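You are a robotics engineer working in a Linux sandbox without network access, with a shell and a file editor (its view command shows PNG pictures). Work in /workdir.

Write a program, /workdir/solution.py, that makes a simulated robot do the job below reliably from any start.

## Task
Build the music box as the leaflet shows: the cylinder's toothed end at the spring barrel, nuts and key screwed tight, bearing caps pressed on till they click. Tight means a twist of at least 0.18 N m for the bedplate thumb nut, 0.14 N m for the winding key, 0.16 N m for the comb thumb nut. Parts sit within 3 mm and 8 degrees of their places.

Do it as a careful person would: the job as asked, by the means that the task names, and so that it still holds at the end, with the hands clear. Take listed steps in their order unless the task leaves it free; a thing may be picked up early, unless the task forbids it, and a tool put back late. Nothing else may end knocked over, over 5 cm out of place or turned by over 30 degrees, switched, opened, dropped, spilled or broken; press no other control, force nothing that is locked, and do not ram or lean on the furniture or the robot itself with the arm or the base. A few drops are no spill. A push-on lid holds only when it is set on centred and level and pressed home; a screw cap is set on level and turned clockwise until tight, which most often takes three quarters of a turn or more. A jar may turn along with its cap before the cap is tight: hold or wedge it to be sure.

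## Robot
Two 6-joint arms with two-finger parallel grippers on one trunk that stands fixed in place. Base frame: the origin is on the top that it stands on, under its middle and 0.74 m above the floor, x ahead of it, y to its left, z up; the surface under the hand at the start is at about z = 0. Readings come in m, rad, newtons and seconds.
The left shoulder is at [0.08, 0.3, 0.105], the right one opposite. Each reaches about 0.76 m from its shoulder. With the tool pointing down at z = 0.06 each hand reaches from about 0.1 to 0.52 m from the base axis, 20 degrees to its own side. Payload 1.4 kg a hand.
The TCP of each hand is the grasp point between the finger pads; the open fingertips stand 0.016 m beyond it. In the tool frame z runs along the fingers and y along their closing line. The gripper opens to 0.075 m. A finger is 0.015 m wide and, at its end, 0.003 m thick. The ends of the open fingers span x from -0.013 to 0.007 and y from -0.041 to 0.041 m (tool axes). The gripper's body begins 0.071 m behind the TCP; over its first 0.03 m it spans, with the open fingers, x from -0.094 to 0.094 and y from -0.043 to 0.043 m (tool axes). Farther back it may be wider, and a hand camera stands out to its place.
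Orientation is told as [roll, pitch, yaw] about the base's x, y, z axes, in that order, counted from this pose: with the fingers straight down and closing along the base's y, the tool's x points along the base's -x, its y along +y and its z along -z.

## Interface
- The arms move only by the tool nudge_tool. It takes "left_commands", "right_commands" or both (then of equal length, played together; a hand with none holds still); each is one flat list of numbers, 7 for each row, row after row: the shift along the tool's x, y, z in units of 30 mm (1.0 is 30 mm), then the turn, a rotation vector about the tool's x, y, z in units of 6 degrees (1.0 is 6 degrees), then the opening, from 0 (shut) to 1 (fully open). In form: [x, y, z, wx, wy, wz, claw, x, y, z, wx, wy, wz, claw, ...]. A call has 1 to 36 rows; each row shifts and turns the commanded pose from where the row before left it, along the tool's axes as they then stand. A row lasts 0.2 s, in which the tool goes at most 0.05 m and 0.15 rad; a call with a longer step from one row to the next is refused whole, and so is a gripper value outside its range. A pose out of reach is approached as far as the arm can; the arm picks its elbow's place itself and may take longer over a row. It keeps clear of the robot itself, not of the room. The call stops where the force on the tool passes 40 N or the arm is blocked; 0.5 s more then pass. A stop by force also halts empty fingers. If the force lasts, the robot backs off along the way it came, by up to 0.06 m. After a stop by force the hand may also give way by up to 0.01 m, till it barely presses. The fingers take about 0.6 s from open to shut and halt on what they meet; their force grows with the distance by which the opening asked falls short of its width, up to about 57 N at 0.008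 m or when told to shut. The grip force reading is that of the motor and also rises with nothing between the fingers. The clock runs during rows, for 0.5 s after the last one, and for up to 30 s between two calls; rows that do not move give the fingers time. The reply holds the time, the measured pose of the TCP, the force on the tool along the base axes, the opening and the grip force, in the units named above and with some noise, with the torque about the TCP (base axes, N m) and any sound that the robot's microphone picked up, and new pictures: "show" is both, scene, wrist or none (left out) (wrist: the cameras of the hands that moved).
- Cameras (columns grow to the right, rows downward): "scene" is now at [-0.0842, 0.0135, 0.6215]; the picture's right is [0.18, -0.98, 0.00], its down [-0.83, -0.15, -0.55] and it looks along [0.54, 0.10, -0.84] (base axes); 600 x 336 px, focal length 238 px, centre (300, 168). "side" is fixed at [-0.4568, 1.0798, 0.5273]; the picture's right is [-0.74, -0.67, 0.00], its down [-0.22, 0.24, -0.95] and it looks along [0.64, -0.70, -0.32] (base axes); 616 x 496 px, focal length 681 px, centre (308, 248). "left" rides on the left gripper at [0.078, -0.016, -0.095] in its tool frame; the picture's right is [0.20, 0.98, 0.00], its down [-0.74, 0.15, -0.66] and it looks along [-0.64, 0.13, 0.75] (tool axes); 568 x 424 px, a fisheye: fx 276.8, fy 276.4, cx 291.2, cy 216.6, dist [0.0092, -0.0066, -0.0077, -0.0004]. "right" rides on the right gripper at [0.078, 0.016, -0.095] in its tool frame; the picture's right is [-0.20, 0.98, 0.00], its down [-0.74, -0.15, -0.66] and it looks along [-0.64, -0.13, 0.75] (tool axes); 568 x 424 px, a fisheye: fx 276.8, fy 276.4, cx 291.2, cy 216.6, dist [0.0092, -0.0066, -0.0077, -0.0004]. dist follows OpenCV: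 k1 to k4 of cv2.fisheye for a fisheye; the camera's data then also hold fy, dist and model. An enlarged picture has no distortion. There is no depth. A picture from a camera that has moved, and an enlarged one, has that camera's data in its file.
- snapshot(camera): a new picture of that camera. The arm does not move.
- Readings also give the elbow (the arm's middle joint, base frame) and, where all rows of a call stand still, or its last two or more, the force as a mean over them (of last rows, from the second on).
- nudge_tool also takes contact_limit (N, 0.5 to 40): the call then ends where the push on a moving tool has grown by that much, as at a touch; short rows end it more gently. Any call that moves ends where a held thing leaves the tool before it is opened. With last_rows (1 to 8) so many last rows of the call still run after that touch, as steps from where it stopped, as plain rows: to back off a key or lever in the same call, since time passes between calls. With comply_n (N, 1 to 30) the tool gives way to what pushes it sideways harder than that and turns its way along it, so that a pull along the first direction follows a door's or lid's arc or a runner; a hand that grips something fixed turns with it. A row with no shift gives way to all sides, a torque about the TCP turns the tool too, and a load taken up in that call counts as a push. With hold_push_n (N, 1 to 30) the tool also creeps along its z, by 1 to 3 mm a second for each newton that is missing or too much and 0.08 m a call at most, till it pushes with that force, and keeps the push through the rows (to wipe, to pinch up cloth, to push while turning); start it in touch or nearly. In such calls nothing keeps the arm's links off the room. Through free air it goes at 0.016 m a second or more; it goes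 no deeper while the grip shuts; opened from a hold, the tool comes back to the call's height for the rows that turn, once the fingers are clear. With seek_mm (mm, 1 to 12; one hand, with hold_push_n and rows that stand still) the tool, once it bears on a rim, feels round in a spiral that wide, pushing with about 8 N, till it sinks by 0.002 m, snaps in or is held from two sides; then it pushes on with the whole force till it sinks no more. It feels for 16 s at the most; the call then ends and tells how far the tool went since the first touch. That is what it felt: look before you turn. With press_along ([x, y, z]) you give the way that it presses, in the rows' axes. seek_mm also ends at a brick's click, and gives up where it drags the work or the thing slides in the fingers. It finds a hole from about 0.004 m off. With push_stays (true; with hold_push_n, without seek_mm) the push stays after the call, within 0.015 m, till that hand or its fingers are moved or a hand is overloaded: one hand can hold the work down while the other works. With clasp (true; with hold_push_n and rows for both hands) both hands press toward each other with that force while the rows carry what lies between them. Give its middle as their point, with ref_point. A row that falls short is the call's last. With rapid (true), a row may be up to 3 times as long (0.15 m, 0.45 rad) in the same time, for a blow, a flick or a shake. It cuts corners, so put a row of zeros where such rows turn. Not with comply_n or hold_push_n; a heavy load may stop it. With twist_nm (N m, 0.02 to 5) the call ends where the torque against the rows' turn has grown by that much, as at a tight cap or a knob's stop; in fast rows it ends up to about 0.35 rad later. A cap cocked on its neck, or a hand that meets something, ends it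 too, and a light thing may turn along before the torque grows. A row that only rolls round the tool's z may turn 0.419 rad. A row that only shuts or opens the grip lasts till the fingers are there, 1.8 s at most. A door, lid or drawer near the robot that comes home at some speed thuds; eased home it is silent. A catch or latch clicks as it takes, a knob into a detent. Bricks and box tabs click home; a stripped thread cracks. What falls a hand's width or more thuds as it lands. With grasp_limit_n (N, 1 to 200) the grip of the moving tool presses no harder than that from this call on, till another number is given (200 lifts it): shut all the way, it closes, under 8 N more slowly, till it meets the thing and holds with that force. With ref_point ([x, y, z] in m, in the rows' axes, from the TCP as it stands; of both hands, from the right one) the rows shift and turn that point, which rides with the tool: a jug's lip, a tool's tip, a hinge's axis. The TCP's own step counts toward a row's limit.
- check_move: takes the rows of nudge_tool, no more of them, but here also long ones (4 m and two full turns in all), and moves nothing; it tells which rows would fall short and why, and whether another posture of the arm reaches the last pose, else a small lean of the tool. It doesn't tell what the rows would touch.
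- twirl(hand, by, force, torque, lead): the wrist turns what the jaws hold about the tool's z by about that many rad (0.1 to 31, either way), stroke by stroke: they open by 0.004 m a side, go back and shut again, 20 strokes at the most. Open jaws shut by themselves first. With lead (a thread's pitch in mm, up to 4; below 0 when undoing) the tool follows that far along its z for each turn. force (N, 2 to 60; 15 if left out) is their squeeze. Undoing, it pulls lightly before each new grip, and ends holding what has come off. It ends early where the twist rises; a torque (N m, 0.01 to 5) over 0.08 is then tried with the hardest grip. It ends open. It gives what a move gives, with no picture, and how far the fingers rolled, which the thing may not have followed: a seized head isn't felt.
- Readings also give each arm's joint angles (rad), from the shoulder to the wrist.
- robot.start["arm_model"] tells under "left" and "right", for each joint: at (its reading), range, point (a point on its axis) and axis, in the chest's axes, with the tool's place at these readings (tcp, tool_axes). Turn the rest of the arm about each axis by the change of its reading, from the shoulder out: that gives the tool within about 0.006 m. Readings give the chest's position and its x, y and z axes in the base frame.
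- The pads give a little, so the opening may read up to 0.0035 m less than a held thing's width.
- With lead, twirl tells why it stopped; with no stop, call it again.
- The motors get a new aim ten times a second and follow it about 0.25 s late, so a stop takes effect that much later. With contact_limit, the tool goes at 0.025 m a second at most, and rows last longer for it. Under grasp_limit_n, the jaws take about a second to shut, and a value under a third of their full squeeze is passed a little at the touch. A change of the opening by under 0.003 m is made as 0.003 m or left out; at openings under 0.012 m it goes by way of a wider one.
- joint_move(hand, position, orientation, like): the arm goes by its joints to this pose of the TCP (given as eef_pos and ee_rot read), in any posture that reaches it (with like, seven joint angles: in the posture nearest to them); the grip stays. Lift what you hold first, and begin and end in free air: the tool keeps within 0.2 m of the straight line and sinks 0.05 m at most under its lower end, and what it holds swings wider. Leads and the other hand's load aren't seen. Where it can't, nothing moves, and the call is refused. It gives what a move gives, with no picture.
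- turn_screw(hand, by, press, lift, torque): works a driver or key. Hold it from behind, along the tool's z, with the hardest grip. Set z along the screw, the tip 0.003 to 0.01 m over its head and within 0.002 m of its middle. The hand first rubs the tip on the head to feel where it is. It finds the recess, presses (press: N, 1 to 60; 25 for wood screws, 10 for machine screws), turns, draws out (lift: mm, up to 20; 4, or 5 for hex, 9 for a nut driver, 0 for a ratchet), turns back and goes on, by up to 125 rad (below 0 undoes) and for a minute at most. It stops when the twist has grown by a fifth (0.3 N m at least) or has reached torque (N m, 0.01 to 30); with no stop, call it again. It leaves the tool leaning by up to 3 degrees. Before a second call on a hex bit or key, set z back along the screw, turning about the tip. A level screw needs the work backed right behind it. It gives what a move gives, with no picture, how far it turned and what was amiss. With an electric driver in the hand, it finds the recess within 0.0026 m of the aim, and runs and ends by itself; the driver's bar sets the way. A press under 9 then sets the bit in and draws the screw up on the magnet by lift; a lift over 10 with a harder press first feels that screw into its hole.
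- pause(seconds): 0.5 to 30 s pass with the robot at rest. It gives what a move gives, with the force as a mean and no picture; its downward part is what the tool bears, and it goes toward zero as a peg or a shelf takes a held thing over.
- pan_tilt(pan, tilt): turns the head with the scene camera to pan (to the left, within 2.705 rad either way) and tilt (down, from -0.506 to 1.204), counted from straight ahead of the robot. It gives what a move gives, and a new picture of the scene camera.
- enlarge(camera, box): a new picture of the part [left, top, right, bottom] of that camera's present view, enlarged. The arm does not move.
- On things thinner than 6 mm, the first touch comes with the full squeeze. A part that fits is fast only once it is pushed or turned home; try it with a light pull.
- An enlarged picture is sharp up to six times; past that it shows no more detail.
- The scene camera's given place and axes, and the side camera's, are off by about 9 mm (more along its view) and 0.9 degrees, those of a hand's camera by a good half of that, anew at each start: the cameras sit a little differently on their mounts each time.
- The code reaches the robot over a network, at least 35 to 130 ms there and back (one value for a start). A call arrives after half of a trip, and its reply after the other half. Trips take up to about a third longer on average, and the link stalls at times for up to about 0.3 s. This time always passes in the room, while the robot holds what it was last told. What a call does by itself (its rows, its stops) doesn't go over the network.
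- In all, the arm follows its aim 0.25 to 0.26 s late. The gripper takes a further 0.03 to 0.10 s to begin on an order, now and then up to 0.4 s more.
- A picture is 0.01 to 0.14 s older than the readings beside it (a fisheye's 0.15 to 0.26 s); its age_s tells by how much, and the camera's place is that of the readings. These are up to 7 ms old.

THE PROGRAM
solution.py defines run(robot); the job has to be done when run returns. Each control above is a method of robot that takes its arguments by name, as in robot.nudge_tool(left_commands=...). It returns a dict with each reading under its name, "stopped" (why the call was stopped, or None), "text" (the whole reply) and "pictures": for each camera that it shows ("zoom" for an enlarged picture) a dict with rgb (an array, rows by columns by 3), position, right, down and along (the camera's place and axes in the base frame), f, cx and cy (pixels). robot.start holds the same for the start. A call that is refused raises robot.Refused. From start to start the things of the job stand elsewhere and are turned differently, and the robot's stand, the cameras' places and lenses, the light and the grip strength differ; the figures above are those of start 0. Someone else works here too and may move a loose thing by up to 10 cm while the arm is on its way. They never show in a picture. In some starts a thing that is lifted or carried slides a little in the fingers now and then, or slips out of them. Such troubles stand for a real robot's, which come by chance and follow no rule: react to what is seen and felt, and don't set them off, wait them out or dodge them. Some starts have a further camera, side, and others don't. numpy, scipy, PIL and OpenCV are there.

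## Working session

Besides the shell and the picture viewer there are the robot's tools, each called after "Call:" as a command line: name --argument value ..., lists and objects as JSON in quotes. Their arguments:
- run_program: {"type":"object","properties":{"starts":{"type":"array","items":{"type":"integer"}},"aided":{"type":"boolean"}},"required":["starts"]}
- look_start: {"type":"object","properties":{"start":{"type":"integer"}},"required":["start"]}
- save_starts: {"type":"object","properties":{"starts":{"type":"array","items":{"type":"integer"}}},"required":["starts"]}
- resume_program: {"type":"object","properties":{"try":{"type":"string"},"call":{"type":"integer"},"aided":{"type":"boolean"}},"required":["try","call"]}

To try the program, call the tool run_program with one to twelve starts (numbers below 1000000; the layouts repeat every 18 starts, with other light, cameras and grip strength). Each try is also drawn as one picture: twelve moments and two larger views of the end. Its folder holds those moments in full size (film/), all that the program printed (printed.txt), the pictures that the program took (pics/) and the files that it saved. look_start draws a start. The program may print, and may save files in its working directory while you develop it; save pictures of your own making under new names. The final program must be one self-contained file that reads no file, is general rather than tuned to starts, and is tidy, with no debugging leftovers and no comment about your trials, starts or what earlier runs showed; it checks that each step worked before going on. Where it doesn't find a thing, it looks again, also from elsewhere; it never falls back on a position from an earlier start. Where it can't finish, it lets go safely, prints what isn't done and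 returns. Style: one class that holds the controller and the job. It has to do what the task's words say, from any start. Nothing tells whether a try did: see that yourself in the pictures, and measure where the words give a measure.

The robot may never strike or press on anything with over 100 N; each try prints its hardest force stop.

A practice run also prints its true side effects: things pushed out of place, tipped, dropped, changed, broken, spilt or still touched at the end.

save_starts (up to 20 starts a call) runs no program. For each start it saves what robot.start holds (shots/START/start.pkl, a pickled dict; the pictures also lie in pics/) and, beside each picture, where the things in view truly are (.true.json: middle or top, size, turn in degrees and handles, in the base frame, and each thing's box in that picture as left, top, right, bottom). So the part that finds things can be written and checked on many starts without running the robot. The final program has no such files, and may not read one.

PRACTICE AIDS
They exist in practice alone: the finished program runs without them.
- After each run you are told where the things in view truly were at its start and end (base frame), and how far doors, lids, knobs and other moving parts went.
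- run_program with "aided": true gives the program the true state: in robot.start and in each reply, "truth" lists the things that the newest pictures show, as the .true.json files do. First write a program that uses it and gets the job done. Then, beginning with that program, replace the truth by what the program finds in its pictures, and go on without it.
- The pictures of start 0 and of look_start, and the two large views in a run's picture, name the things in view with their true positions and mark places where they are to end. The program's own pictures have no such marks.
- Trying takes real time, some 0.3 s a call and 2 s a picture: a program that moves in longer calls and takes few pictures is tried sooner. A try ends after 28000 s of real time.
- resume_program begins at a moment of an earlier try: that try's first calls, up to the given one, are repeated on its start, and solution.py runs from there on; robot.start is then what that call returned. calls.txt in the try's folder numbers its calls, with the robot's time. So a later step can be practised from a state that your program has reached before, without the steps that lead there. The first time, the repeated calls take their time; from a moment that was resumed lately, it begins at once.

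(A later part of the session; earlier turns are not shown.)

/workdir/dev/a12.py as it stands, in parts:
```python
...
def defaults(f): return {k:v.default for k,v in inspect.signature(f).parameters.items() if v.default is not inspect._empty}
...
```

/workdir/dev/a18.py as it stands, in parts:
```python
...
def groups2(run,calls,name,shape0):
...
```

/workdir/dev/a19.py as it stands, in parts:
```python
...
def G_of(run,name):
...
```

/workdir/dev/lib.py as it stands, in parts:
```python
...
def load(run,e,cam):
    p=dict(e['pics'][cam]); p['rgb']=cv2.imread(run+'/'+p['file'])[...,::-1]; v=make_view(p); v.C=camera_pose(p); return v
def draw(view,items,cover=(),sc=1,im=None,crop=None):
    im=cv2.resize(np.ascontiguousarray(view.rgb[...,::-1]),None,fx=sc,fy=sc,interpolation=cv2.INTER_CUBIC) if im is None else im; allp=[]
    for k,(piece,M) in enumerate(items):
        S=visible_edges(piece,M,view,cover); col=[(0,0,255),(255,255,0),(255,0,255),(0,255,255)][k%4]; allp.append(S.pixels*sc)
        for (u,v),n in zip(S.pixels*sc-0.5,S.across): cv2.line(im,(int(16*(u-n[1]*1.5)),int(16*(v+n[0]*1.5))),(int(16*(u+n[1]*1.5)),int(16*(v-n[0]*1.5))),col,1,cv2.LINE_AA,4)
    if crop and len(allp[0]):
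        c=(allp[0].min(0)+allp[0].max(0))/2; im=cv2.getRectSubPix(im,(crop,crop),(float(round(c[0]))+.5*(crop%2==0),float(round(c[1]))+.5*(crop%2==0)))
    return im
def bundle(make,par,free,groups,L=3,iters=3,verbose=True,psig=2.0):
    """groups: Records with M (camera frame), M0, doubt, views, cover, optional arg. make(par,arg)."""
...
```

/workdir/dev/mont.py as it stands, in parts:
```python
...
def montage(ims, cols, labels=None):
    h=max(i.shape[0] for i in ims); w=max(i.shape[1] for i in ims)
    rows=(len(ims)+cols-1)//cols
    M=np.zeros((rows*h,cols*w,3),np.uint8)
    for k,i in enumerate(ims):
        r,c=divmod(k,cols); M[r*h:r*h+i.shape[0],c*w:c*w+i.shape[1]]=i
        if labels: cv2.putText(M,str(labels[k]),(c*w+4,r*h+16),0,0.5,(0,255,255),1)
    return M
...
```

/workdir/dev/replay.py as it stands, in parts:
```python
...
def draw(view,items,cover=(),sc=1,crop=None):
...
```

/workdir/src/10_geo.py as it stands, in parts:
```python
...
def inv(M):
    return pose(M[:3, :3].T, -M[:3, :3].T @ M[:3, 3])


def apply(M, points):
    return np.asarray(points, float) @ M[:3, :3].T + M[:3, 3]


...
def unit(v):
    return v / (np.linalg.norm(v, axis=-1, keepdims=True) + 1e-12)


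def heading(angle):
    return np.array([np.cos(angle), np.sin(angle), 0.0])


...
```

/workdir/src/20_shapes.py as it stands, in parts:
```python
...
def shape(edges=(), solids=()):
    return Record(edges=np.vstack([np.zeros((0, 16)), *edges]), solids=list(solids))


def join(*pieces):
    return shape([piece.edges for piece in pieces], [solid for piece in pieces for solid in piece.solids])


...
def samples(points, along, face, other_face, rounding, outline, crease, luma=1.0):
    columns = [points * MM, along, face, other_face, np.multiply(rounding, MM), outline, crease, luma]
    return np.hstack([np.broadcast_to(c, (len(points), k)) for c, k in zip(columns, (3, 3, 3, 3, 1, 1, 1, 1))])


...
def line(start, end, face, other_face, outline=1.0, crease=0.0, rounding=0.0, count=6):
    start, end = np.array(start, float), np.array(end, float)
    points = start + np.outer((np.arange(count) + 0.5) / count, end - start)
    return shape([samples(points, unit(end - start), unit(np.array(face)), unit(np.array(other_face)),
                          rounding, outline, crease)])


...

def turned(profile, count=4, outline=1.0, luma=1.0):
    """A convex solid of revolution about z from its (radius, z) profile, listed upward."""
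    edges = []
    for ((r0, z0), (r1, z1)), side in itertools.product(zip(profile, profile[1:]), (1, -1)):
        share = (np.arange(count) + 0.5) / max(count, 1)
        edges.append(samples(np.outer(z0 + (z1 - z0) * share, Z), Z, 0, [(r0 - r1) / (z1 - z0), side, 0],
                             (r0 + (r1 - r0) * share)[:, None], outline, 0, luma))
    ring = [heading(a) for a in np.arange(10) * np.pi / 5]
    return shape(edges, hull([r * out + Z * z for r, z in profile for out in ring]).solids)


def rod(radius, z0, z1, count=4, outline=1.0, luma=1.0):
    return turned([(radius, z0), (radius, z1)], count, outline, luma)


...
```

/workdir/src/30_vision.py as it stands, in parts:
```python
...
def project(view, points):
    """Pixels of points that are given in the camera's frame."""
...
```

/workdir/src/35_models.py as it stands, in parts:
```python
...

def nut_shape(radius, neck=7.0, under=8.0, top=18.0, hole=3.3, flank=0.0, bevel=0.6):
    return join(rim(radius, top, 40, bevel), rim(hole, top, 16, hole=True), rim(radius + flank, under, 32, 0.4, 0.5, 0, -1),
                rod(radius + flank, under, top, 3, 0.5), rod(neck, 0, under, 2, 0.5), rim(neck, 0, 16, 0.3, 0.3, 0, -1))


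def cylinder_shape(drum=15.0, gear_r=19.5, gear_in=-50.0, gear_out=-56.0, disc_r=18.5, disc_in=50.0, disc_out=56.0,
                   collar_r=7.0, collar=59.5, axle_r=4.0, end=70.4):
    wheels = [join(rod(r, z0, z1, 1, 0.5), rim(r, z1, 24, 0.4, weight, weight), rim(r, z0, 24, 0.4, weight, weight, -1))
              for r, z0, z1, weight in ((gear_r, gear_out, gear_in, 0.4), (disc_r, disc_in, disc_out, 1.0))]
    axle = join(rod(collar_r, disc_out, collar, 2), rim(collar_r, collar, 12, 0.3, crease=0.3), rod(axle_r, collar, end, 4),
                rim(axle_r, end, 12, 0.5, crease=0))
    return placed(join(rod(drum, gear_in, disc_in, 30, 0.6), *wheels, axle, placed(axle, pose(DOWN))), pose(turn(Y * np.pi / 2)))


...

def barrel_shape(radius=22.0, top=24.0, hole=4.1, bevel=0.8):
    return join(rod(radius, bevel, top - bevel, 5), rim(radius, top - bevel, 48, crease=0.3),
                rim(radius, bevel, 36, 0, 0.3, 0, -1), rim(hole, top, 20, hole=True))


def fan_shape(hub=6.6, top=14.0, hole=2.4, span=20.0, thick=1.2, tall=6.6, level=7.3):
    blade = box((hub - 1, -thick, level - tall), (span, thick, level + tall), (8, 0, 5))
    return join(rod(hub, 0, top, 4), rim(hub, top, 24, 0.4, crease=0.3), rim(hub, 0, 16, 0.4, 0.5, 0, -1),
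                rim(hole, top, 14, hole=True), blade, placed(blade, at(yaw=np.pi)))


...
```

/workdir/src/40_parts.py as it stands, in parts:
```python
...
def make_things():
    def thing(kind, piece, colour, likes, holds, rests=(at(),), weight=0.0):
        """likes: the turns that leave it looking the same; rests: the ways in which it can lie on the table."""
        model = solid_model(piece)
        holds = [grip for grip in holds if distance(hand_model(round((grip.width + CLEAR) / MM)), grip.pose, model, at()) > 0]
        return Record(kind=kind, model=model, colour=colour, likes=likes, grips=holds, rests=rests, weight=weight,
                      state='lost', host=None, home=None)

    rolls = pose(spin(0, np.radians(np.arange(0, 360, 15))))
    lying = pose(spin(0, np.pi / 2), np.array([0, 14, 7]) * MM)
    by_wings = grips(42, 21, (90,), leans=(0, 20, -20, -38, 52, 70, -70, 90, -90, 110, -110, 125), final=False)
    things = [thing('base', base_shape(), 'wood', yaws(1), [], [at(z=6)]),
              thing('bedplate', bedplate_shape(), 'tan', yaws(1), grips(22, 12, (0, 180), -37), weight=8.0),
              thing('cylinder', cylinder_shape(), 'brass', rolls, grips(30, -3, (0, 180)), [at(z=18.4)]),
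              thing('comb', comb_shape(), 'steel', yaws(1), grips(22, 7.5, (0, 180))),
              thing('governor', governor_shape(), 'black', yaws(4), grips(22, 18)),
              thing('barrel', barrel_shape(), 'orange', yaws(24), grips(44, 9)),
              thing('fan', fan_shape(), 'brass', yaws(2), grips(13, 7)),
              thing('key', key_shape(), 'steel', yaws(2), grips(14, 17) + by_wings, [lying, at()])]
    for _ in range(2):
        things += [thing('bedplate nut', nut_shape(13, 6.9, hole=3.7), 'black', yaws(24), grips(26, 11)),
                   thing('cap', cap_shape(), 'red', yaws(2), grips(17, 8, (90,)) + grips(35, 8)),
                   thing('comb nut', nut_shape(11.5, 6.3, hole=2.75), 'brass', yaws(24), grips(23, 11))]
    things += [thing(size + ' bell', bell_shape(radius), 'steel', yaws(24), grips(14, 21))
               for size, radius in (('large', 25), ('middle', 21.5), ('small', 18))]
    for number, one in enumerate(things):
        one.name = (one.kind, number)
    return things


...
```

```bash
cd /workdir/dev && cat show.py a18.py a19.py a21.py && S=568 C=2 python3 show.py 029 376 441
```

```text
"""show.py run n1 n2 ... [-k kinds] : pictures of those calls with model overlays"""
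from lib import *
run=sorted(glob.glob('/workdir/runs/%s*'%sys.argv[1]))[0]; log={e['n']:e for e in pickle.load(open(run+'/log.pkl','rb'))}; T={t.name:t for t in make_things()}; ims=[]; raw='-r' in sys.argv
size=int(os.environ.get('S',568))
for n in [int(a) for a in sys.argv[2:] if a.isdigit()]:
    e=log[n]
    for c in e['pics']:
        v=load(run,e,c); k=n
        while c=='zoom' and not [x for x in log[k]['pics'] if x!='zoom']: k-=1
        eye=e['kw']['camera'] if c=='zoom' else c
        if eye not in e['cam']: continue
        last=log[max(j for j in log if j<=n and 'left_eef_pos' in log[j])]
        items=[(T[a].model,inv(e['cam'][eye])@M) for a,(st,M) in e['things'].items()]
        cov=placed(hand_model(round(last[eye+'_grip_width']*1e3)),inv(e['mount'][eye])).solids[:-1] if eye in SIDE else []
        im=np.ascontiguousarray(v.rgb[...,::-1])
        for j,(p,M) in enumerate([] if raw else items):
            S=visible_edges(p,M,v,cov+[x for i,(q,N) in enumerate(items) if i!=j for x in placed(q,N).solids])
            for (u,w),d in zip(S.pixels-0.5,S.across): cv2.line(im,(int(16*(u-d[1]*1.5)),int(16*(w+d[0]*1.5))),(int(16*(u+d[1]*1.5)),int(16*(w-d[0]*1.5))),[(0,0,255),(255,255,0),(255,0,255),(0,255,255)][j%4],1,cv2.LINE_AA,4)
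        if eye in SIDE: im=np.ascontiguousarray(im[::-1,::-1])
        im=cv2.resize(im,None,fx=size/im.shape[1],fy=size/im.shape[1],interpolation=cv2.INTER_AREA)
        cv2.putText(im,str(n),(4,16),0,0.55,(255,255,255),2); ims.append(im)
cv2.imwrite('/workdir/dev/m1.png',montage(ims,int(os.environ.get('C',3))))
from a12 import *
def groups2(run,calls,name,shape0):
    run=sorted(glob.glob('/workdir/runs/%s*'%run))[0]; log={e['n']:e for e in pickle.load(open(run+'/log.pkl','rb'))}; G=[]
    for n in calls:
        e,le=log[n],log[n-1]; h=list(le['pics'])[0]; z=load(run,e,'zoom')
        M0=inv(e['cam'][h])@[v for k,v in e['things'].items() if k==name or k[0]==name][0][1]; cov=own_cover(le,h,[log[j] for j in sorted(log) if j<n and 'left_eef_pos' in log[j]][-1])
        d=spread([.01]*3,[.03]*3); best=max((slide_search(shape0,nudged(M0,np.r_[unit(inv(M0)[:3,3])*k,0,0,0]),z,110,cov,3.0) for k in (-.016,-.012,-.008,-.004,0,.004,.008,.012,.016)),key=lambda s:s[0])
        M1=pose(M0[:3,:3],best[1][:3,3]); f=fit_pose(shape0,[z],M1,d,cov,reaches=(14,10,8,6,4))
        G.append(Record(M=f.pose,M0=M1,doubt=d,views=[z],cover=cov,C=e['cam'][h]))
    return G
if __name__=='__main__':
    f=cylinder_shape; par=defaults(f); G=groups2('012',(38,40,42),'cylinder',f())+groups2('020',(222,),'cylinder',f())
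    for L in (12,8,5,3): par=bundle(lambda d,a:f(**d),par,[k for k in par if k not in ('end',)],G,L,2,L<4)
    print('share',np.array([g.share for g in G]),'z',np.array([(g.C@g.M)[2,3] for g in G])*1e3)
    cv2.imwrite('/workdir/dev/m1.png',montage([draw(g.views[0],[(f(**par),g.M)],g.cover,1.3) for g in G],2))
from a12 import *
def G_of(run,name):
    run=sorted(glob.glob('/workdir/runs/%s*'%run))[0]
    log=pickle.load(open(run+'/log.pkl','rb')); G=[]; le=last=None; T={t.name:t for t in make_things()}
    for i,e in enumerate(log):
        if 'left_eef_pos' in e: last=e
        if e['pics'] and 'zoom' not in e['pics']: le=e
        for h,n,M,q in e.get('fits',[]):
            if n and n[0]==name and h in SIDE and le and h in le['pics'] and last:
                views=[load(run,le,h)]+([load(run,e,'zoom')] if 'zoom' in e['pics'] else [])
                cov=own_cover(le,h,last)
                st={k[0]:v[0] for k,v in e['things'].items()}
                G.append(Record(M=M,M0=M,doubt=spread([.02]*3,[.1]*3),views=views,cover=cov,e=e,h=h,run=run,st=st,T=T))
    return G
if __name__=='__main__':
    G=[]
    for r in ('014','015','016','017','018','019'):
        try: gs=G_of(r,'base')
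        except Exception as ex: print(r,ex); continue
        for g in gs:
            g.arg=g.st['bedplate']=='fitted'
            g.cover=g.cover+[s for k,(st,M) in g.e['things'].items() if k[0]!='base' and not(g.arg and k[0]=='bedplate') for s in placed(g.T[k].model,inv(g.e['cam'][g.h])@M).solids if np.linalg.norm(M[:3,3]-g.e['things'][('base',0)][1][:3,3])<0.25]
        print(r,len(gs),sum(g.arg for g in gs)); G+=gs[:14]
    par=dict(defaults(base_shape),bx=0.0,by=-20.0,lift=0.0); bp=bedplate_shape()
    def make(d,a):
        d=dict(d); bx,by,lift=d.pop('bx'),d.pop('by'),d.pop('lift')
        return join(base_shape(**d),placed(bp,at(bx,by,d['top']+lift))) if a else base_shape(**d)
    for L in (6,4,3,2): par=bundle(make,par,[k for k in par if k!='lift'],G,L,2,L<4)
    par=bundle(make,par,list(par),G,2,3)
    print(np.array([(g.e['cam'][g.h]@g.M)[2,3]*1e3 for g in G]))
    sel=[g for g in G if g.arg][::6][:4]+G[1:3]
    cv2.imwrite('/workdir/dev/m1.png',montage([cv2.resize(draw(g.views[0],[(make(par,g.arg),g.M)],g.cover,2)[::-1,::-1],None,fx=.7,fy=.7,interpolation=cv2.INTER_AREA) for g in sel],2))
from a18 import *
from a19 import G_of
f=cap_shape; par=defaults(f)
log=pickle.load(open('/workdir/runs/012_start13/log.pkl','rb')); ns=[e['n'] for e in log if e['tag']=='left cap' and 'zoom' in e['pics']]
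H=[g for g in G_of('021','cap')][:4]
for g in H[1:]:
    m=g.e['mount']['left']; g.M=g.M0=inv(m)@pose((m@g.M)[:3,:3],np.array([1.2,0,17.9])*MM)
G=groups2('012',ns,'left cap',f())+H
for g in G: g.views=g.views[-1:]; g.doubt=spread([.01]*3,[.02]*3)
for L in (8,5,4,3): par=bundle(lambda d,a:f(**d),par,[k for k in par if k not in ('long',)],G,L,2,L<4,psig=1.0)
print('share',np.array([g.share for g in G]),[(g.e['mount']['left']@g.M)[:3,3]*1e3 for g in H])
cv2.imwrite('/workdir/dev/m1.png',montage([draw(g.views[0],[(f(**par),g.M)],g.cover,2,crop=680) for g in G[3:6]],3))
```

View /workdir/dev/m1.png

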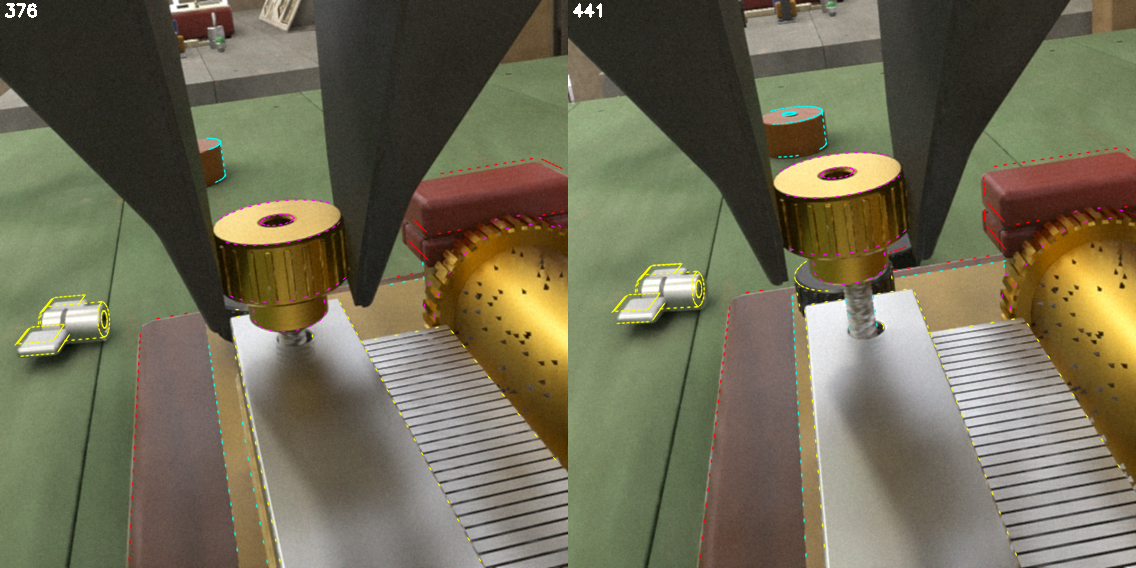

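```bash
cd /workdir/dev && cat a12.py inhand.py && python3 - <<'E'
import json
for t in json.load(open('/workdir/shots/13/pics/000_scene.true.json'))['things']: print(t['name'],t['size'])
E
cat > c4.py <<'E'
from a19 import *
f=lambda radius=11.5,neck=6.3,under=8.0,top=18.0,hole=2.75,flank=0.0,bevel=0.6: nut_shape(radius,neck,under,top,hole,flank,bevel)
G=G_of('029','comb nut'); G=G[:1]+G[1::2]+G_of('028','comb nut')[:4]
rng=lambda: np.array([np.linalg.norm(g.M[:3,3]) for g in G])*1e3
for g in G: g.views=g.views[-1:]
r0=rng(); print(r0)
for free in (['neck','under','hole','flank','bevel','radius'],['neck','under','hole','flank','bevel','top']):
    par=defaults(f)
    for L in (4,3,2): par=bundle(lambda d,a:f(**d),par,free,G,L,2,L<3)
    print(rng()-r0)
cv2.imwrite('/workdir/dev/m1.png',montage([draw(g.views[0],[(f(**par),g.M)],g.cover,3,crop=560)[::-1,::-1] for g in G[:2]],2))
E
python3 c4.py
```

```text
from lib import *; import inspect
def defaults(f): return {k:v.default for k,v in inspect.signature(f).parameters.items() if v.default is not inspect._empty}
def own_cover(e,h,last): return placed(hand_model(round(last[h+'_grip_width']*1e3)),inv(e['mount'][h])).solids[:-1]
def groups(run,name,tags=None):
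    log=pickle.load(open(run+'/log.pkl','rb')); G=[]
    for i,e in enumerate(log):
        if 'left_eef_pos' in e: last,le=e,e
        for h,n,M,q in e.get('fits',[]):
            if n==name and h in SIDE and h in le['pics']:
                views=[load(run,le,h)]+([load(run,e,'zoom')] if 'zoom' in e['pics'] else [])
                G.append(Record(M=M,M0=M,doubt=spread([.02]*3,[.1]*3),views=views,cover=own_cover(le,h,le),e=le,h=h,run=run))
    return G
if __name__=='__main__':
    G=groups('runs/012_start13','base'); par=defaults(base_shape)
    for L in (8,5,3): par=bundle(lambda d,a:base_shape(**d),par,list(par),G,L,2,L<4)
    B=groups('runs/012_start13','bedplate')
    for run,o in pickle.load(open('dev/calib2.pkl','rb')).items():
        log=pickle.load(open(run+'/log.pkl','rb')); es=[(i,e) for i,e in enumerate(log) if e['tag']=='bed' and 'left' in e['pics']]
        for (i,e),g in list(zip(es,o[0]))[24:]:
            M=g['B']@at(z=-5); B.append(Record(M=M,M0=M,doubt=spread([.02]*3,[.1]*3),views=[load(run,e,'left'),load(run,log[i+1],'zoom')],cover=placed(hand_model(75),inv(o[1])).solids[:-1]))
    bp=defaults(bedplate_shape)
    for L in (10,6,3): bp=bundle(lambda d,a:bedplate_shape(**d),bp,[k for k in bp if k!='top'],B,L,2,L<4)
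    pickle.dump((par,bp,[(g.h,g.e,g.M,'base') for g in G]+[(g.h,g.e,g.M,'bedplate') for g in B[:5]]),open('dev/fit12.pkl','wb'))
"""inhand.py run.. : error of held part relative to bedplate at each sight, vs truth"""
from lib import *
NAMES = {'spring barrel': 'barrel', 'pinned cylinder': 'cylinder', 'steel comb': 'comb', 'governor fan': 'fan', 'bedplate thumb nut': 'bedplate nut', 'winding key': 'key', 'bearing cap': 'cap', 'comb thumb nut': 'comb nut'}
T={t.name:t for t in make_things()}; CEN={'bedplate':(0,0,26),'cylinder':(0,0,0),'comb':(0,11,6),'governor':(0,0,23.5),'barrel':(0,0,12),'fan':(0,0,7),'key':(0,0,14),'cap':(0,0,7.5),'bedplate nut':(0,0,9),'comb nut':(0,0,9)}
for r in sys.argv[1:]:
  for run in sorted(glob.glob('/workdir/runs/%s*'%r)):
    log=pickle.load(open(run+'/log.pkl','rb')); truth=None; bed=None; out={}
    for e in log:
        if e.get('truth'):
            truth=e['truth']; bed=next((t for t in truth if t['name']=='bedplate'),bed)
        f=[n for h,n,M,q in e.get('fits',[]) if n]
        if ('bedplate',1) not in f and ('base',0) not in f or not truth or not bed or e['things'][('bedplate',1)][0]!='fitted': continue
        B=e['things'][('bedplate',1)][1]
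        for h,n,M,q in e['fits']:
            if n and e['things'][n][0]=='held':
                c=apply(e['things'][n][1],np.array(CEN.get(n[0],(0,0,13)))*MM); ts=[np.array(t['centre']) for t in truth if NAMES.get(t['name'],t['name'])==n[0]]
                if not ts: continue
                t=min(ts,key=lambda x:np.linalg.norm(x-c)); R=turn(Z*np.radians(bed['yaw']))
                err=B[:3,:3]@(R.T@(t-bed['centre']))+apply(B,[0,0,.026])-c; sight=unit(c-e['cam'][h][:3,3]); out.setdefault((n,h),[]).append(np.r_[err,err@sight]*1e3)
    for k,v in out.items(): print(run[-12:],k,len(v),'true-est',np.mean(v,0).round(1),'sd',np.std(v,0).round(1))
bedplate [0.252, 0.106, 0.052]
spring barrel [0.044, 0.044, 0.024]
pinned cylinder [0.141, 0.037, 0.037]
steel comb [0.1, 0.044, 0.012]
governor [0.022, 0.022, 0.047]
governor fan [0.04, 0.013, 0.014]
large bell [0.05, 0.05, 0.026]
middle bell [0.043, 0.043, 0.026]
small bell [0.036, 0.036, 0.026]
bedplate thumb nut [0.026, 0.026, 0.018]
bedplate thumb nut [0.026, 0.026, 0.018]
winding key [0.042, 0.014, 0.028]
bearing cap [0.017, 0.035, 0.015]
bearing cap [0.017, 0.035, 0.015]
comb thumb nut [0.023, 0.023, 0.018]
comb thumb nut [0.023, 0.023, 0.018]
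[163.06 134.74 134.42 134.44 134.43 134.1  134.32 134.52 134.57 134.59 162.6  134.8  134.63 134.63]
mad 0.10 neck=7.12(0.09) under=7.29(0.10) hole=3.39(0.03) flank=0.53(0.12) bevel=0.17(0.09) radius=11.24(0.08)
[-0.74  3.27  2.99  3.61  3.76  3.81  3.75  3.47  3.7   3.71  0.22  3.42  3.45  3.62]
mad 0.11 neck=7.28(0.08) under=7.51(0.12) hole=3.47(0.03) flank=0.67(0.12) bevel=0.17(0.09) top=18.37(0.13)
[5.55 6.02 5.96 6.59 6.74 6.73 6.76 6.52 6.67 6.79 5.57 6.39 6.47 6.73]
```

View /workdir/dev/m1.png

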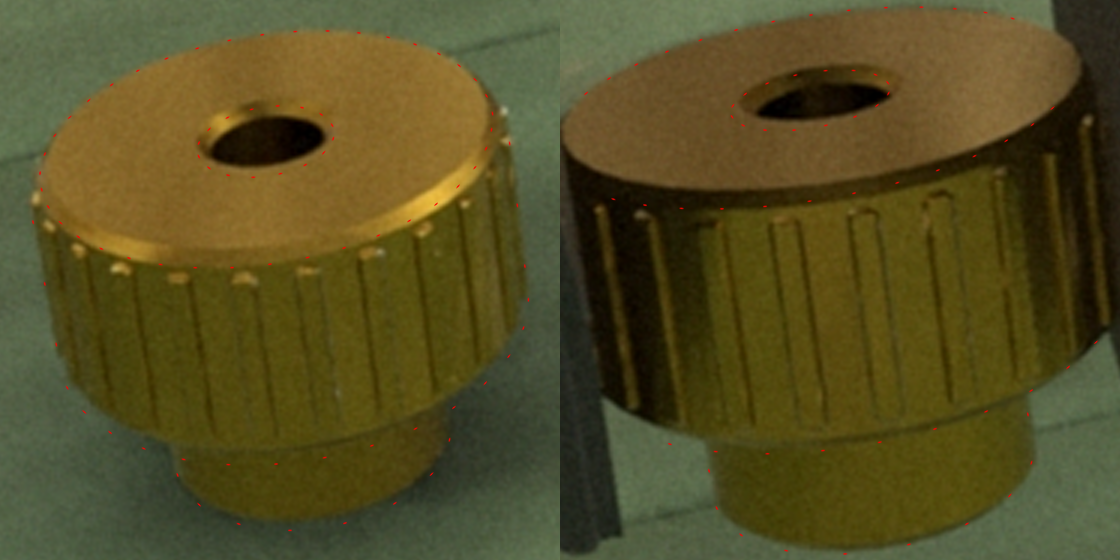

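```bash
cd /workdir && python3 - <<'E'
p='src/20_shapes.py'; s=open(p).read()
s=s.replace('''def turned(profile,''','''def lathe(*profile):
    """The round edges of a turned part. Its profile runs from the underside out, up and in again; each point is a
    radius, a height, and, for an edge, its weights as an outline and as a crease."""
    edges = []
    for before, (radius, z, outline, crease), after in zip(profile, profile[1:], profile[2:]):
        count = int(8 + 2 * radius)
        out = np.array([heading(a) for a in (np.arange(count) + 0.5) * 2 * np.pi / count])
        faces = [unit(out * (b[1] - a[1]) - Z * (b[0] - a[0])) for a, b in ((before, (radius, z)), ((radius, z), after))]
        if outline or crease:
            edges.append(samples(out * radius + Z * z, np.cross(Z, out), *faces, 0, outline, crease))
    return shape(edges)


def turned(profile,''')
open(p,'w').write(s)
p='src/35_models.py'; s=open(p).read()
old=s[s.index("def nut_shape("):s.index("def cylinder_shape(")]
s=s.replace(old,'''def nut_shape(radius=11.3, neck=6.9, under=7.3, top=18.0, hole=2.8, bevel=0.7, mouth=0.6, rib=0.15, foot=0.4):
    return join(lathe((0, 0), (neck - foot, 0, 0.5, 0), (neck, foot, 0.5, 0), (neck, under, 0, 0), (radius - bevel, under, 0.7, 0),
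                      (radius, under + bevel, 0.7, 0), (radius, top - bevel, 1, 0.4), (radius - bevel, top, 1, 0.7),
                      (hole + mouth, top, 1, 0.4), (hole, top - mouth, 1, 0.7), (hole, 0)),
                rod(radius + rib, under + bevel, top - bevel, 4, 0.5), rod(neck, foot, under, 4, 0.7))


''')
open(p,'w').write(s)
E
cd dev && python3 - <<'E'
import re
s=open('lib.py').read()
s=s.replace("for (u,v),n in zip(S.pixels*sc-0.5,S.across): cv2.line(im,(int(16*(u-n[1]*1.5)),int(16*(v+n[0]*1.5))),(int(16*(u+n[1]*1.5)),int(16*(v-n[0]*1.5))),col,1,cv2.LINE_AA,4)","for (u,v),n in zip(S.pixels*sc-0.5,S.across*max(1,sc)): cv2.line(im,(int(16*(u-n[1]*1.5)),int(16*(v+n[0]*1.5))),(int(16*(u+n[1]*1.5)),int(16*(v-n[0]*1.5))),col,1,cv2.LINE_AA,4)")
open('lib.py','w').write(s)
E
sed -i 's/nut_shape(13, 6.9, hole=3.7)/nut_shape(12.8, 6.9, hole=3.3)/; s/nut_shape(11.5, 6.3, hole=2.75)/nut_shape()/' ../src/40_parts.py
cat > c4.py <<'E'
from a19 import *
from a18 import groups2
f=nut_shape
G=G_of('029','comb nut'); G=G[:1]+G[1::3]+G_of('028','comb nut')[:3]+[g for g in G_of('012','comb nut') if len(g.views)>1]
rng=lambda: np.array([np.linalg.norm(g.M[:3,3]) for g in G])*1e3
for g in G: g.views=g.views[-1:]
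r0=rng(); print(r0)
par=defaults(f)
for L in (4,3): bundle(lambda d,a:f(**d),par,['rib'],G,L,2,False,psig=0.01)
for L in (3,2,2): par=bundle(lambda d,a:f(**d),par,[k for k in par if k!='top'],G,L,2,L<3,psig=0.5)
print(rng()-r0,np.array([g.share for g in G]))
cv2.imwrite('/workdir/dev/m1.png',montage([draw(g.views[0],[(f(**par),g.M)],g.cover,2.5,crop=450)[::-1,::-1] for g in G[:2]+G[-1:]],3))
E
python3 c4.py
```

```text
[163.06 134.74 134.36 134.43 134.26 134.52 134.63 162.6  134.8  134.63]
mad 0.16 radius=11.62(0.12) neck=7.05(0.08) under=7.08(0.11) hole=2.79(0.07) bevel=0.60(0.00) mouth=0.61(0.03) rib=0.32(0.09) foot=0.51(0.23)
mad 0.15 radius=11.57(0.00) neck=7.05(0.06) under=7.05(0.09) hole=2.73(0.04) bevel=0.58(0.03) mouth=0.60(0.03) rib=0.37(0.09) foot=0.48(0.14)
[1.92 1.53 1.74 2.28 2.35 2.06 1.94 2.03 1.95 2.1 ] [0.89 0.87 0.91 0.85 0.84 0.84 0.9  0.9  0.82 0.9 ]
```

View /workdir/dev/m1.png

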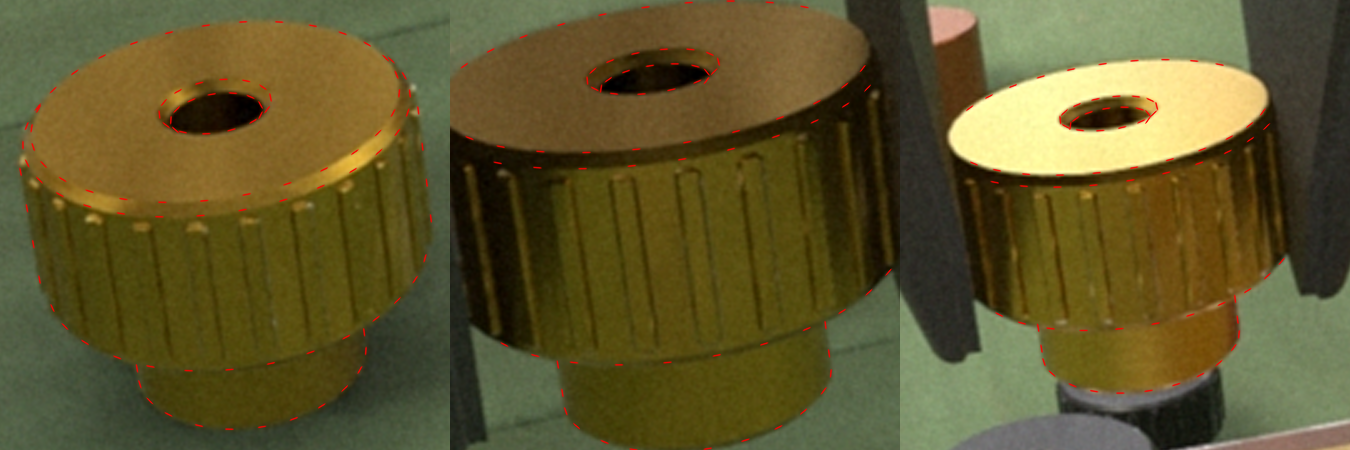

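```bash
cd /workdir && sed -i 's/def nut_shape(radius=11.3, neck=6.9, under=7.3, top=18.0, hole=2.8, bevel=0.7, mouth=0.6, rib=0.15, foot=0.4)/def nut_shape(radius=11.53, neck=7.0, hole=2.75, under=7.0, top=18.0, bevel=0.6, mouth=0.6, rib=0.35, foot=0.5)/' src/35_models.py && cd dev && cat > c5.py <<'E'
from a18 import *
log=pickle.load(open('/workdir/runs/012_start13/log.pkl','rb'))
tags={}
for e in log:
    if 'zoom' in e['pics'] and e['tag']: tags.setdefault(e['tag'],[]).append(e['n'])
if __name__=='__main__':
    print(tags); L={e['n']:e for e in log}; ims=[]
    for t in sys.argv[1:]:
        for n in tags[t][:3]:
            e=L[n]; v=load('/workdir/runs/012_start13',e,'zoom'); h=e['kw']['camera']; M=inv(e['cam'][h])@e['things'][t][1]; c=project(v,apply(M,[0,0,0.012]))
            ims.append(cv2.resize(cv2.getRectSubPix(np.ascontiguousarray(v.rgb[...,::-1]),(400,400),(float(c[0]),float(c[1])))[::-1,::-1],(440,440),interpolation=cv2.INTER_CUBIC))
    cv2.imwrite('m1.png',montage(ims,3))
E
python3 c5.py 'spring barrel' 2>&1 | head -3
```

```text
{'base': [18, 22, 26, 28, 30, 32, 34, 36, 127, 131, 135, 137, 139, 141, 143, 145, 147, 149, 151], 'cylinder': [38, 40, 42], 'comb': [44, 46, 48, 50, 52, 54], 'left comb nut': [56, 58, 60, 62, 64, 66], 'large bell': [68, 70, 72, 74, 76, 78], 'small bell': [80, 82, 84, 86, 88, 90], 'middle bell': [92, 94, 96, 98, 100, 102], 'fan': [104, 106, 108, 110, 112, 114], 'governor': [116, 118, 120, 124], 'bedplate': [153, 155, 157, 159, 161], 'left bedplate nut': [163, 165, 167, 169, 171, 173], 'left cap': [175, 177, 179], 'key': [181, 183, 185, 187, 191, 193], 'barrel': [195, 197, 199, 201, 203, 205]}
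Traceback (most recent call last):
  File "/workdir/dev/c5.py", line 9, in <module>
```

```bash
cd /workdir/dev && python3 c5.py barrel 'large bell' 'left bedplate nut'
```

```text
{'base': [18, 22, 26, 28, 30, 32, 34, 36, 127, 131, 135, 137, 139, 141, 143, 145, 147, 149, 151], 'cylinder': [38, 40, 42], 'comb': [44, 46, 48, 50, 52, 54], 'left comb nut': [56, 58, 60, 62, 64, 66], 'large bell': [68, 70, 72, 74, 76, 78], 'small bell': [80, 82, 84, 86, 88, 90], 'middle bell': [92, 94, 96, 98, 100, 102], 'fan': [104, 106, 108, 110, 112, 114], 'governor': [116, 118, 120, 124], 'bedplate': [153, 155, 157, 159, 161], 'left bedplate nut': [163, 165, 167, 169, 171, 173], 'left cap': [175, 177, 179], 'key': [181, 183, 185, 187, 191, 193], 'barrel': [195, 197, 199, 201, 203, 205]}
```

View /workdir/dev/m1.png

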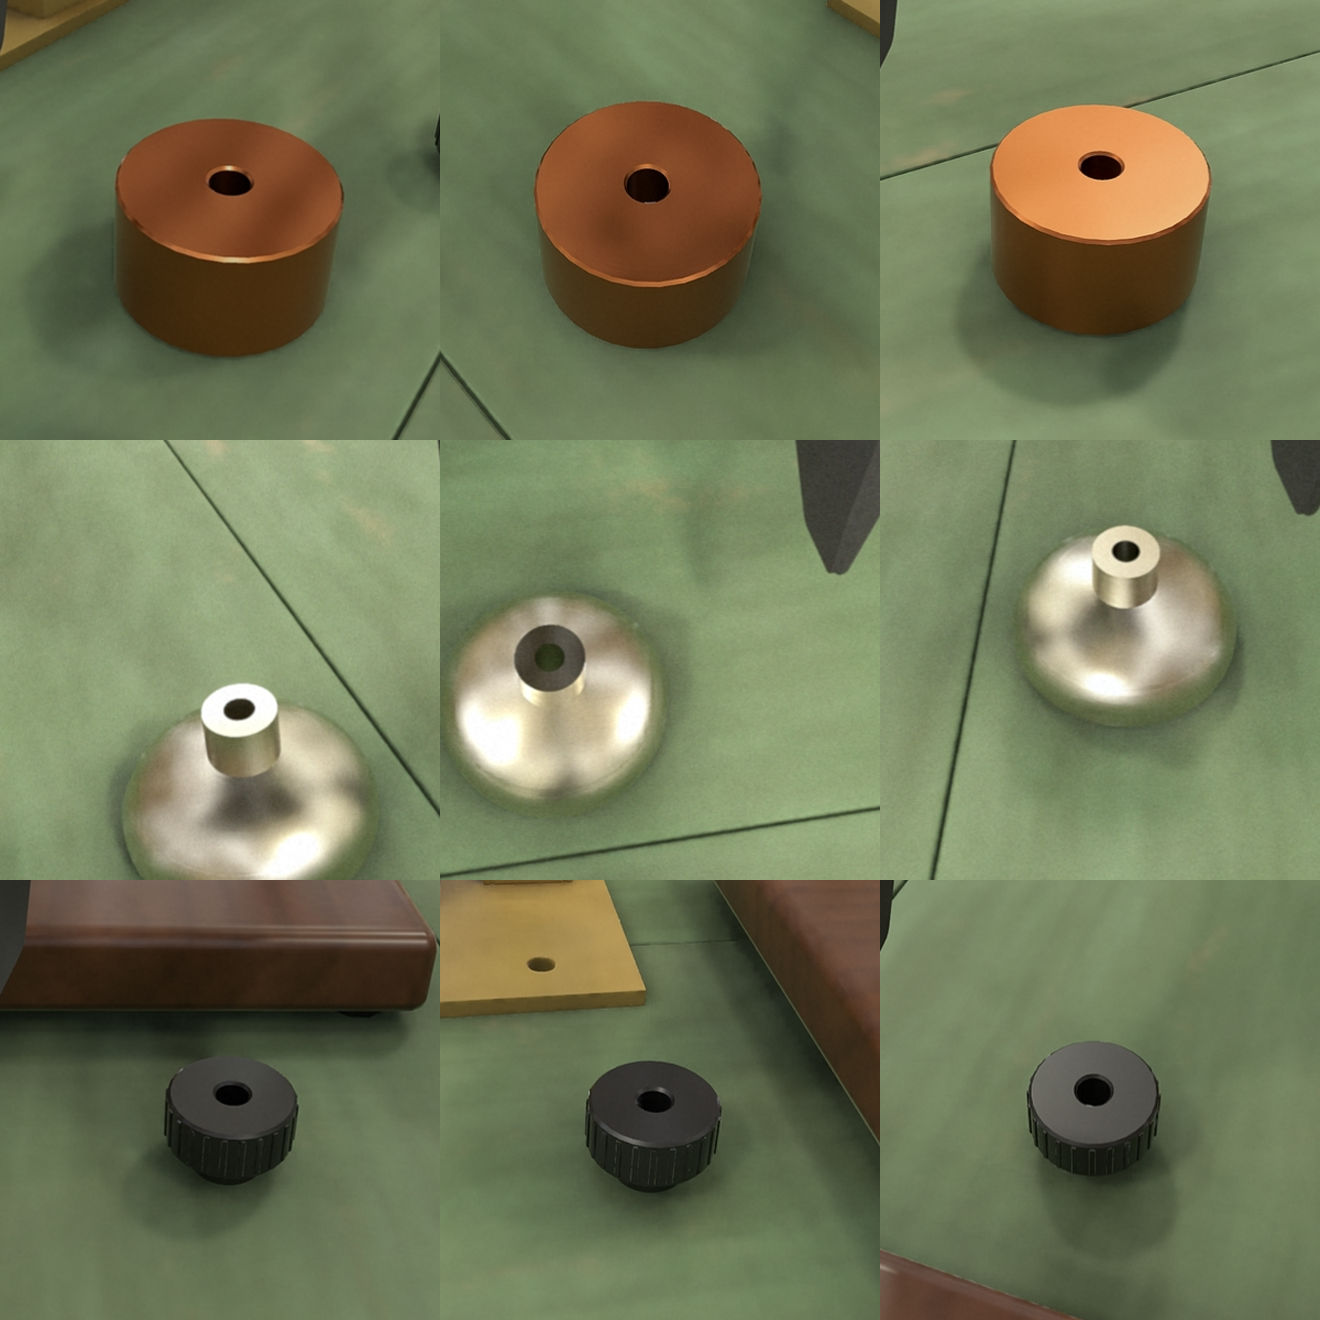

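```bash
cd /workdir && python3 - <<'E'
p='src/35_models.py'; s=open(p).read()
old=s[s.index("def barrel_shape("):s.index("def fan_shape(")]
s=s.replace(old,'''def barrel_shape(radius=22.0, top=24.0, hole=3.9, bevel=0.6, mouth=0.6, foot=0.5):
    return join(lathe((0, 0), (radius - foot, 0, 0.4, 0), (radius, foot, 0.4, 0), (radius, top - bevel, 1, 0.4),
                      (radius - bevel, top, 1, 0.4), (hole + mouth, top, 1, 0.4), (hole, top - mouth, 1, 1), (hole, 0)),
                rod(radius, foot, top - bevel, 6))


''')
open(p,'w').write(s)
E
cd dev && cat > c6.py <<'E'
from a19 import *
from a18 import groups2
from c5 import tags
which=sys.argv[1]; f,G,fixed,par={}, [], [], None
if which=='barrel': f=barrel_shape; G=groups2('012',tags['barrel'],'barrel',f()); fixed=['top']; par=defaults(f)
if which=='nut':
    f=nut_shape; par=dict(defaults(f),radius=13.0,hole=3.3); G=groups2('012',tags['left bedplate nut'],'left bedplate nut',f(**par))+[g for r in ('016','017') for g in G_of(r,'bedplate nut')[:4]]; fixed=['top']
if 'bell' in which:
    f=bell_shape; par=dict(defaults(f),radius={'l':25.,'m':21.5,'s':18.}[which[0]]); G=groups2('012',tags[which],which,f(**par)); fixed=['top','radius']
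if which=='fan': f=fan_shape; par=defaults(f); G=groups2('012',tags[which],which,f(**par)); fixed=['span']
if which=='governor': f=governor_shape; par=defaults(f); G=groups2('012',tags[which],which,f(**par)); fixed=['half']
for g in G: g.views=g.views[-1:]
for L in (6,4): bundle(lambda d,a:f(**d),par,['top'],G,L,2,False,psig=0.01)
for L in (4,3,2,2): par=bundle(lambda d,a:f(**d),par,[k for k in par if k not in fixed],G,L,2,L<3,psig=0.7)
print(np.array([g.share for g in G]),'z',np.array([(g.C@g.M)[2,3]*1e3 for g in G if hasattr(g,'C')]))
sc=float(os.environ.get('Z',1.5)); cv2.imwrite('/workdir/dev/m1.png',montage([draw(g.views[0],[(f(**par),g.M)],g.cover,sc,crop=440)[::-1,::-1] for g in G[:6]],3))
E
for w in barrel nut 'small bell' 'middle bell' 'large bell'; do echo $w; python3 c6.py "$w"; done
```

```text
barrel
nut
mad 0.11 radius=12.93(0.15) neck=7.28(0.14) hole=3.33(0.04) under=7.05(0.13) bevel=0.61(0.02) mouth=0.61(0.03) rib=0.38(0.04) foot=0.38(0.27)
mad 0.11 radius=12.93(0.15) neck=7.28(0.13) hole=3.33(0.04) under=7.05(0.13) bevel=0.61(0.02) mouth=0.61(0.03) rib=0.38(0.04) foot=0.38(0.27)
[0.9  0.84 0.91 0.91 0.87 0.91 0.82 0.84 0.91 0.91 0.93 0.95 0.94 0.93] z [-3.03 -2.83 -2.44 -3.75 -2.96 -3.  ]
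small bell
mad 0.18 lip=2.24(0.35) dome=14.28(0.50) knob=7.10(0.06) hole=2.79(0.04)
mad 0.17 lip=2.20(0.35) dome=14.33(0.50) knob=7.10(0.06) hole=2.79(0.04)
[0.91 0.98 0.98 0.55 0.84 0.64] z [-3.76 -4.31 -4.91 21.66 -4.59 -7.08]
middle bell
mad 0.36 lip=2.17(0.34) dome=14.02(0.52) knob=7.52(0.08) hole=2.94(0.06)
mad 0.24 lip=2.18(0.34) dome=13.98(0.51) knob=7.48(0.07) hole=2.94(0.05)
[0.68 0.61 0.23 0.66 0.74 0.79] z [-12.44 -13.82 -13.07  -7.16 -12.45 -10.33]
large bell
mad 0.22 lip=2.15(0.31) dome=14.06(0.49) knob=7.04(0.04) hole=2.79(0.04)
mad 0.23 lip=2.17(0.31) dome=14.04(0.48) knob=7.04(0.04) hole=2.79(0.04)
[0.94 0.91 0.95 0.86 0.68 0.96] z [-6.44 -5.84 -5.69 -6.86 -7.83 -6.1 ]Traceback (most recent call last):
  File "/workdir/dev/c6.py", line 14, in <module>
    for L in (4,3,2,2): par=bundle(lambda d,a:f(**d),par,[k for k in par if k not in fixed],G,L,2,L<3,psig=0.7)
                            ~~~~~~^^^^^^^^^^^^^^^^^^^^^^^^^^^^^^^^^^^^^^^^^^^^^^^^^^^^^^^^^^^^^^^^^^^^^^^^^^^^^
  File "/workdir/dev/lib.py", line 29, in bundle
    Jd.append(np.stack([((o[S.index]-S.points)*S.gain).sum(1)/0.02 for o in O],1)); Js.append(np.c_[S.gain,np.cross(S.points,S.gain)]); r.append(d); w.append(q*S.weight)
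                          ~^^^^^^^^^
IndexError: index 248 is out of bounds for axis 0 with size 248
```

```bash
cd /workdir/dev && sed -i 's/count = int(8 + 2 \* radius)/count = int(8.5 + 2 * radius)/' ../src/20_shapes.py && python3 c6.py barrel && python3 c6.py 'middle bell'
```

```text
mad 0.12 radius=22.10(0.17) hole=4.05(0.05) bevel=0.63(0.04) mouth=0.62(0.04) foot=0.27(0.25)
mad 0.12 radius=22.10(0.17) hole=4.05(0.05) bevel=0.63(0.04) mouth=0.62(0.04) foot=0.27(0.25)
[0.85 0.85 0.97 0.94 0.96 0.92] z [-0.3  -0.49 -0.92 -2.29 -0.12  0.8 ]
mad 0.36 lip=2.17(0.34) dome=14.02(0.52) knob=7.52(0.08) hole=2.94(0.06)
mad 0.24 lip=2.18(0.34) dome=13.98(0.51) knob=7.48(0.07) hole=2.94(0.05)
[0.68 0.61 0.23 0.66 0.74 0.79] z [-12.44 -13.82 -13.07  -7.16 -12.45 -10.33]
```

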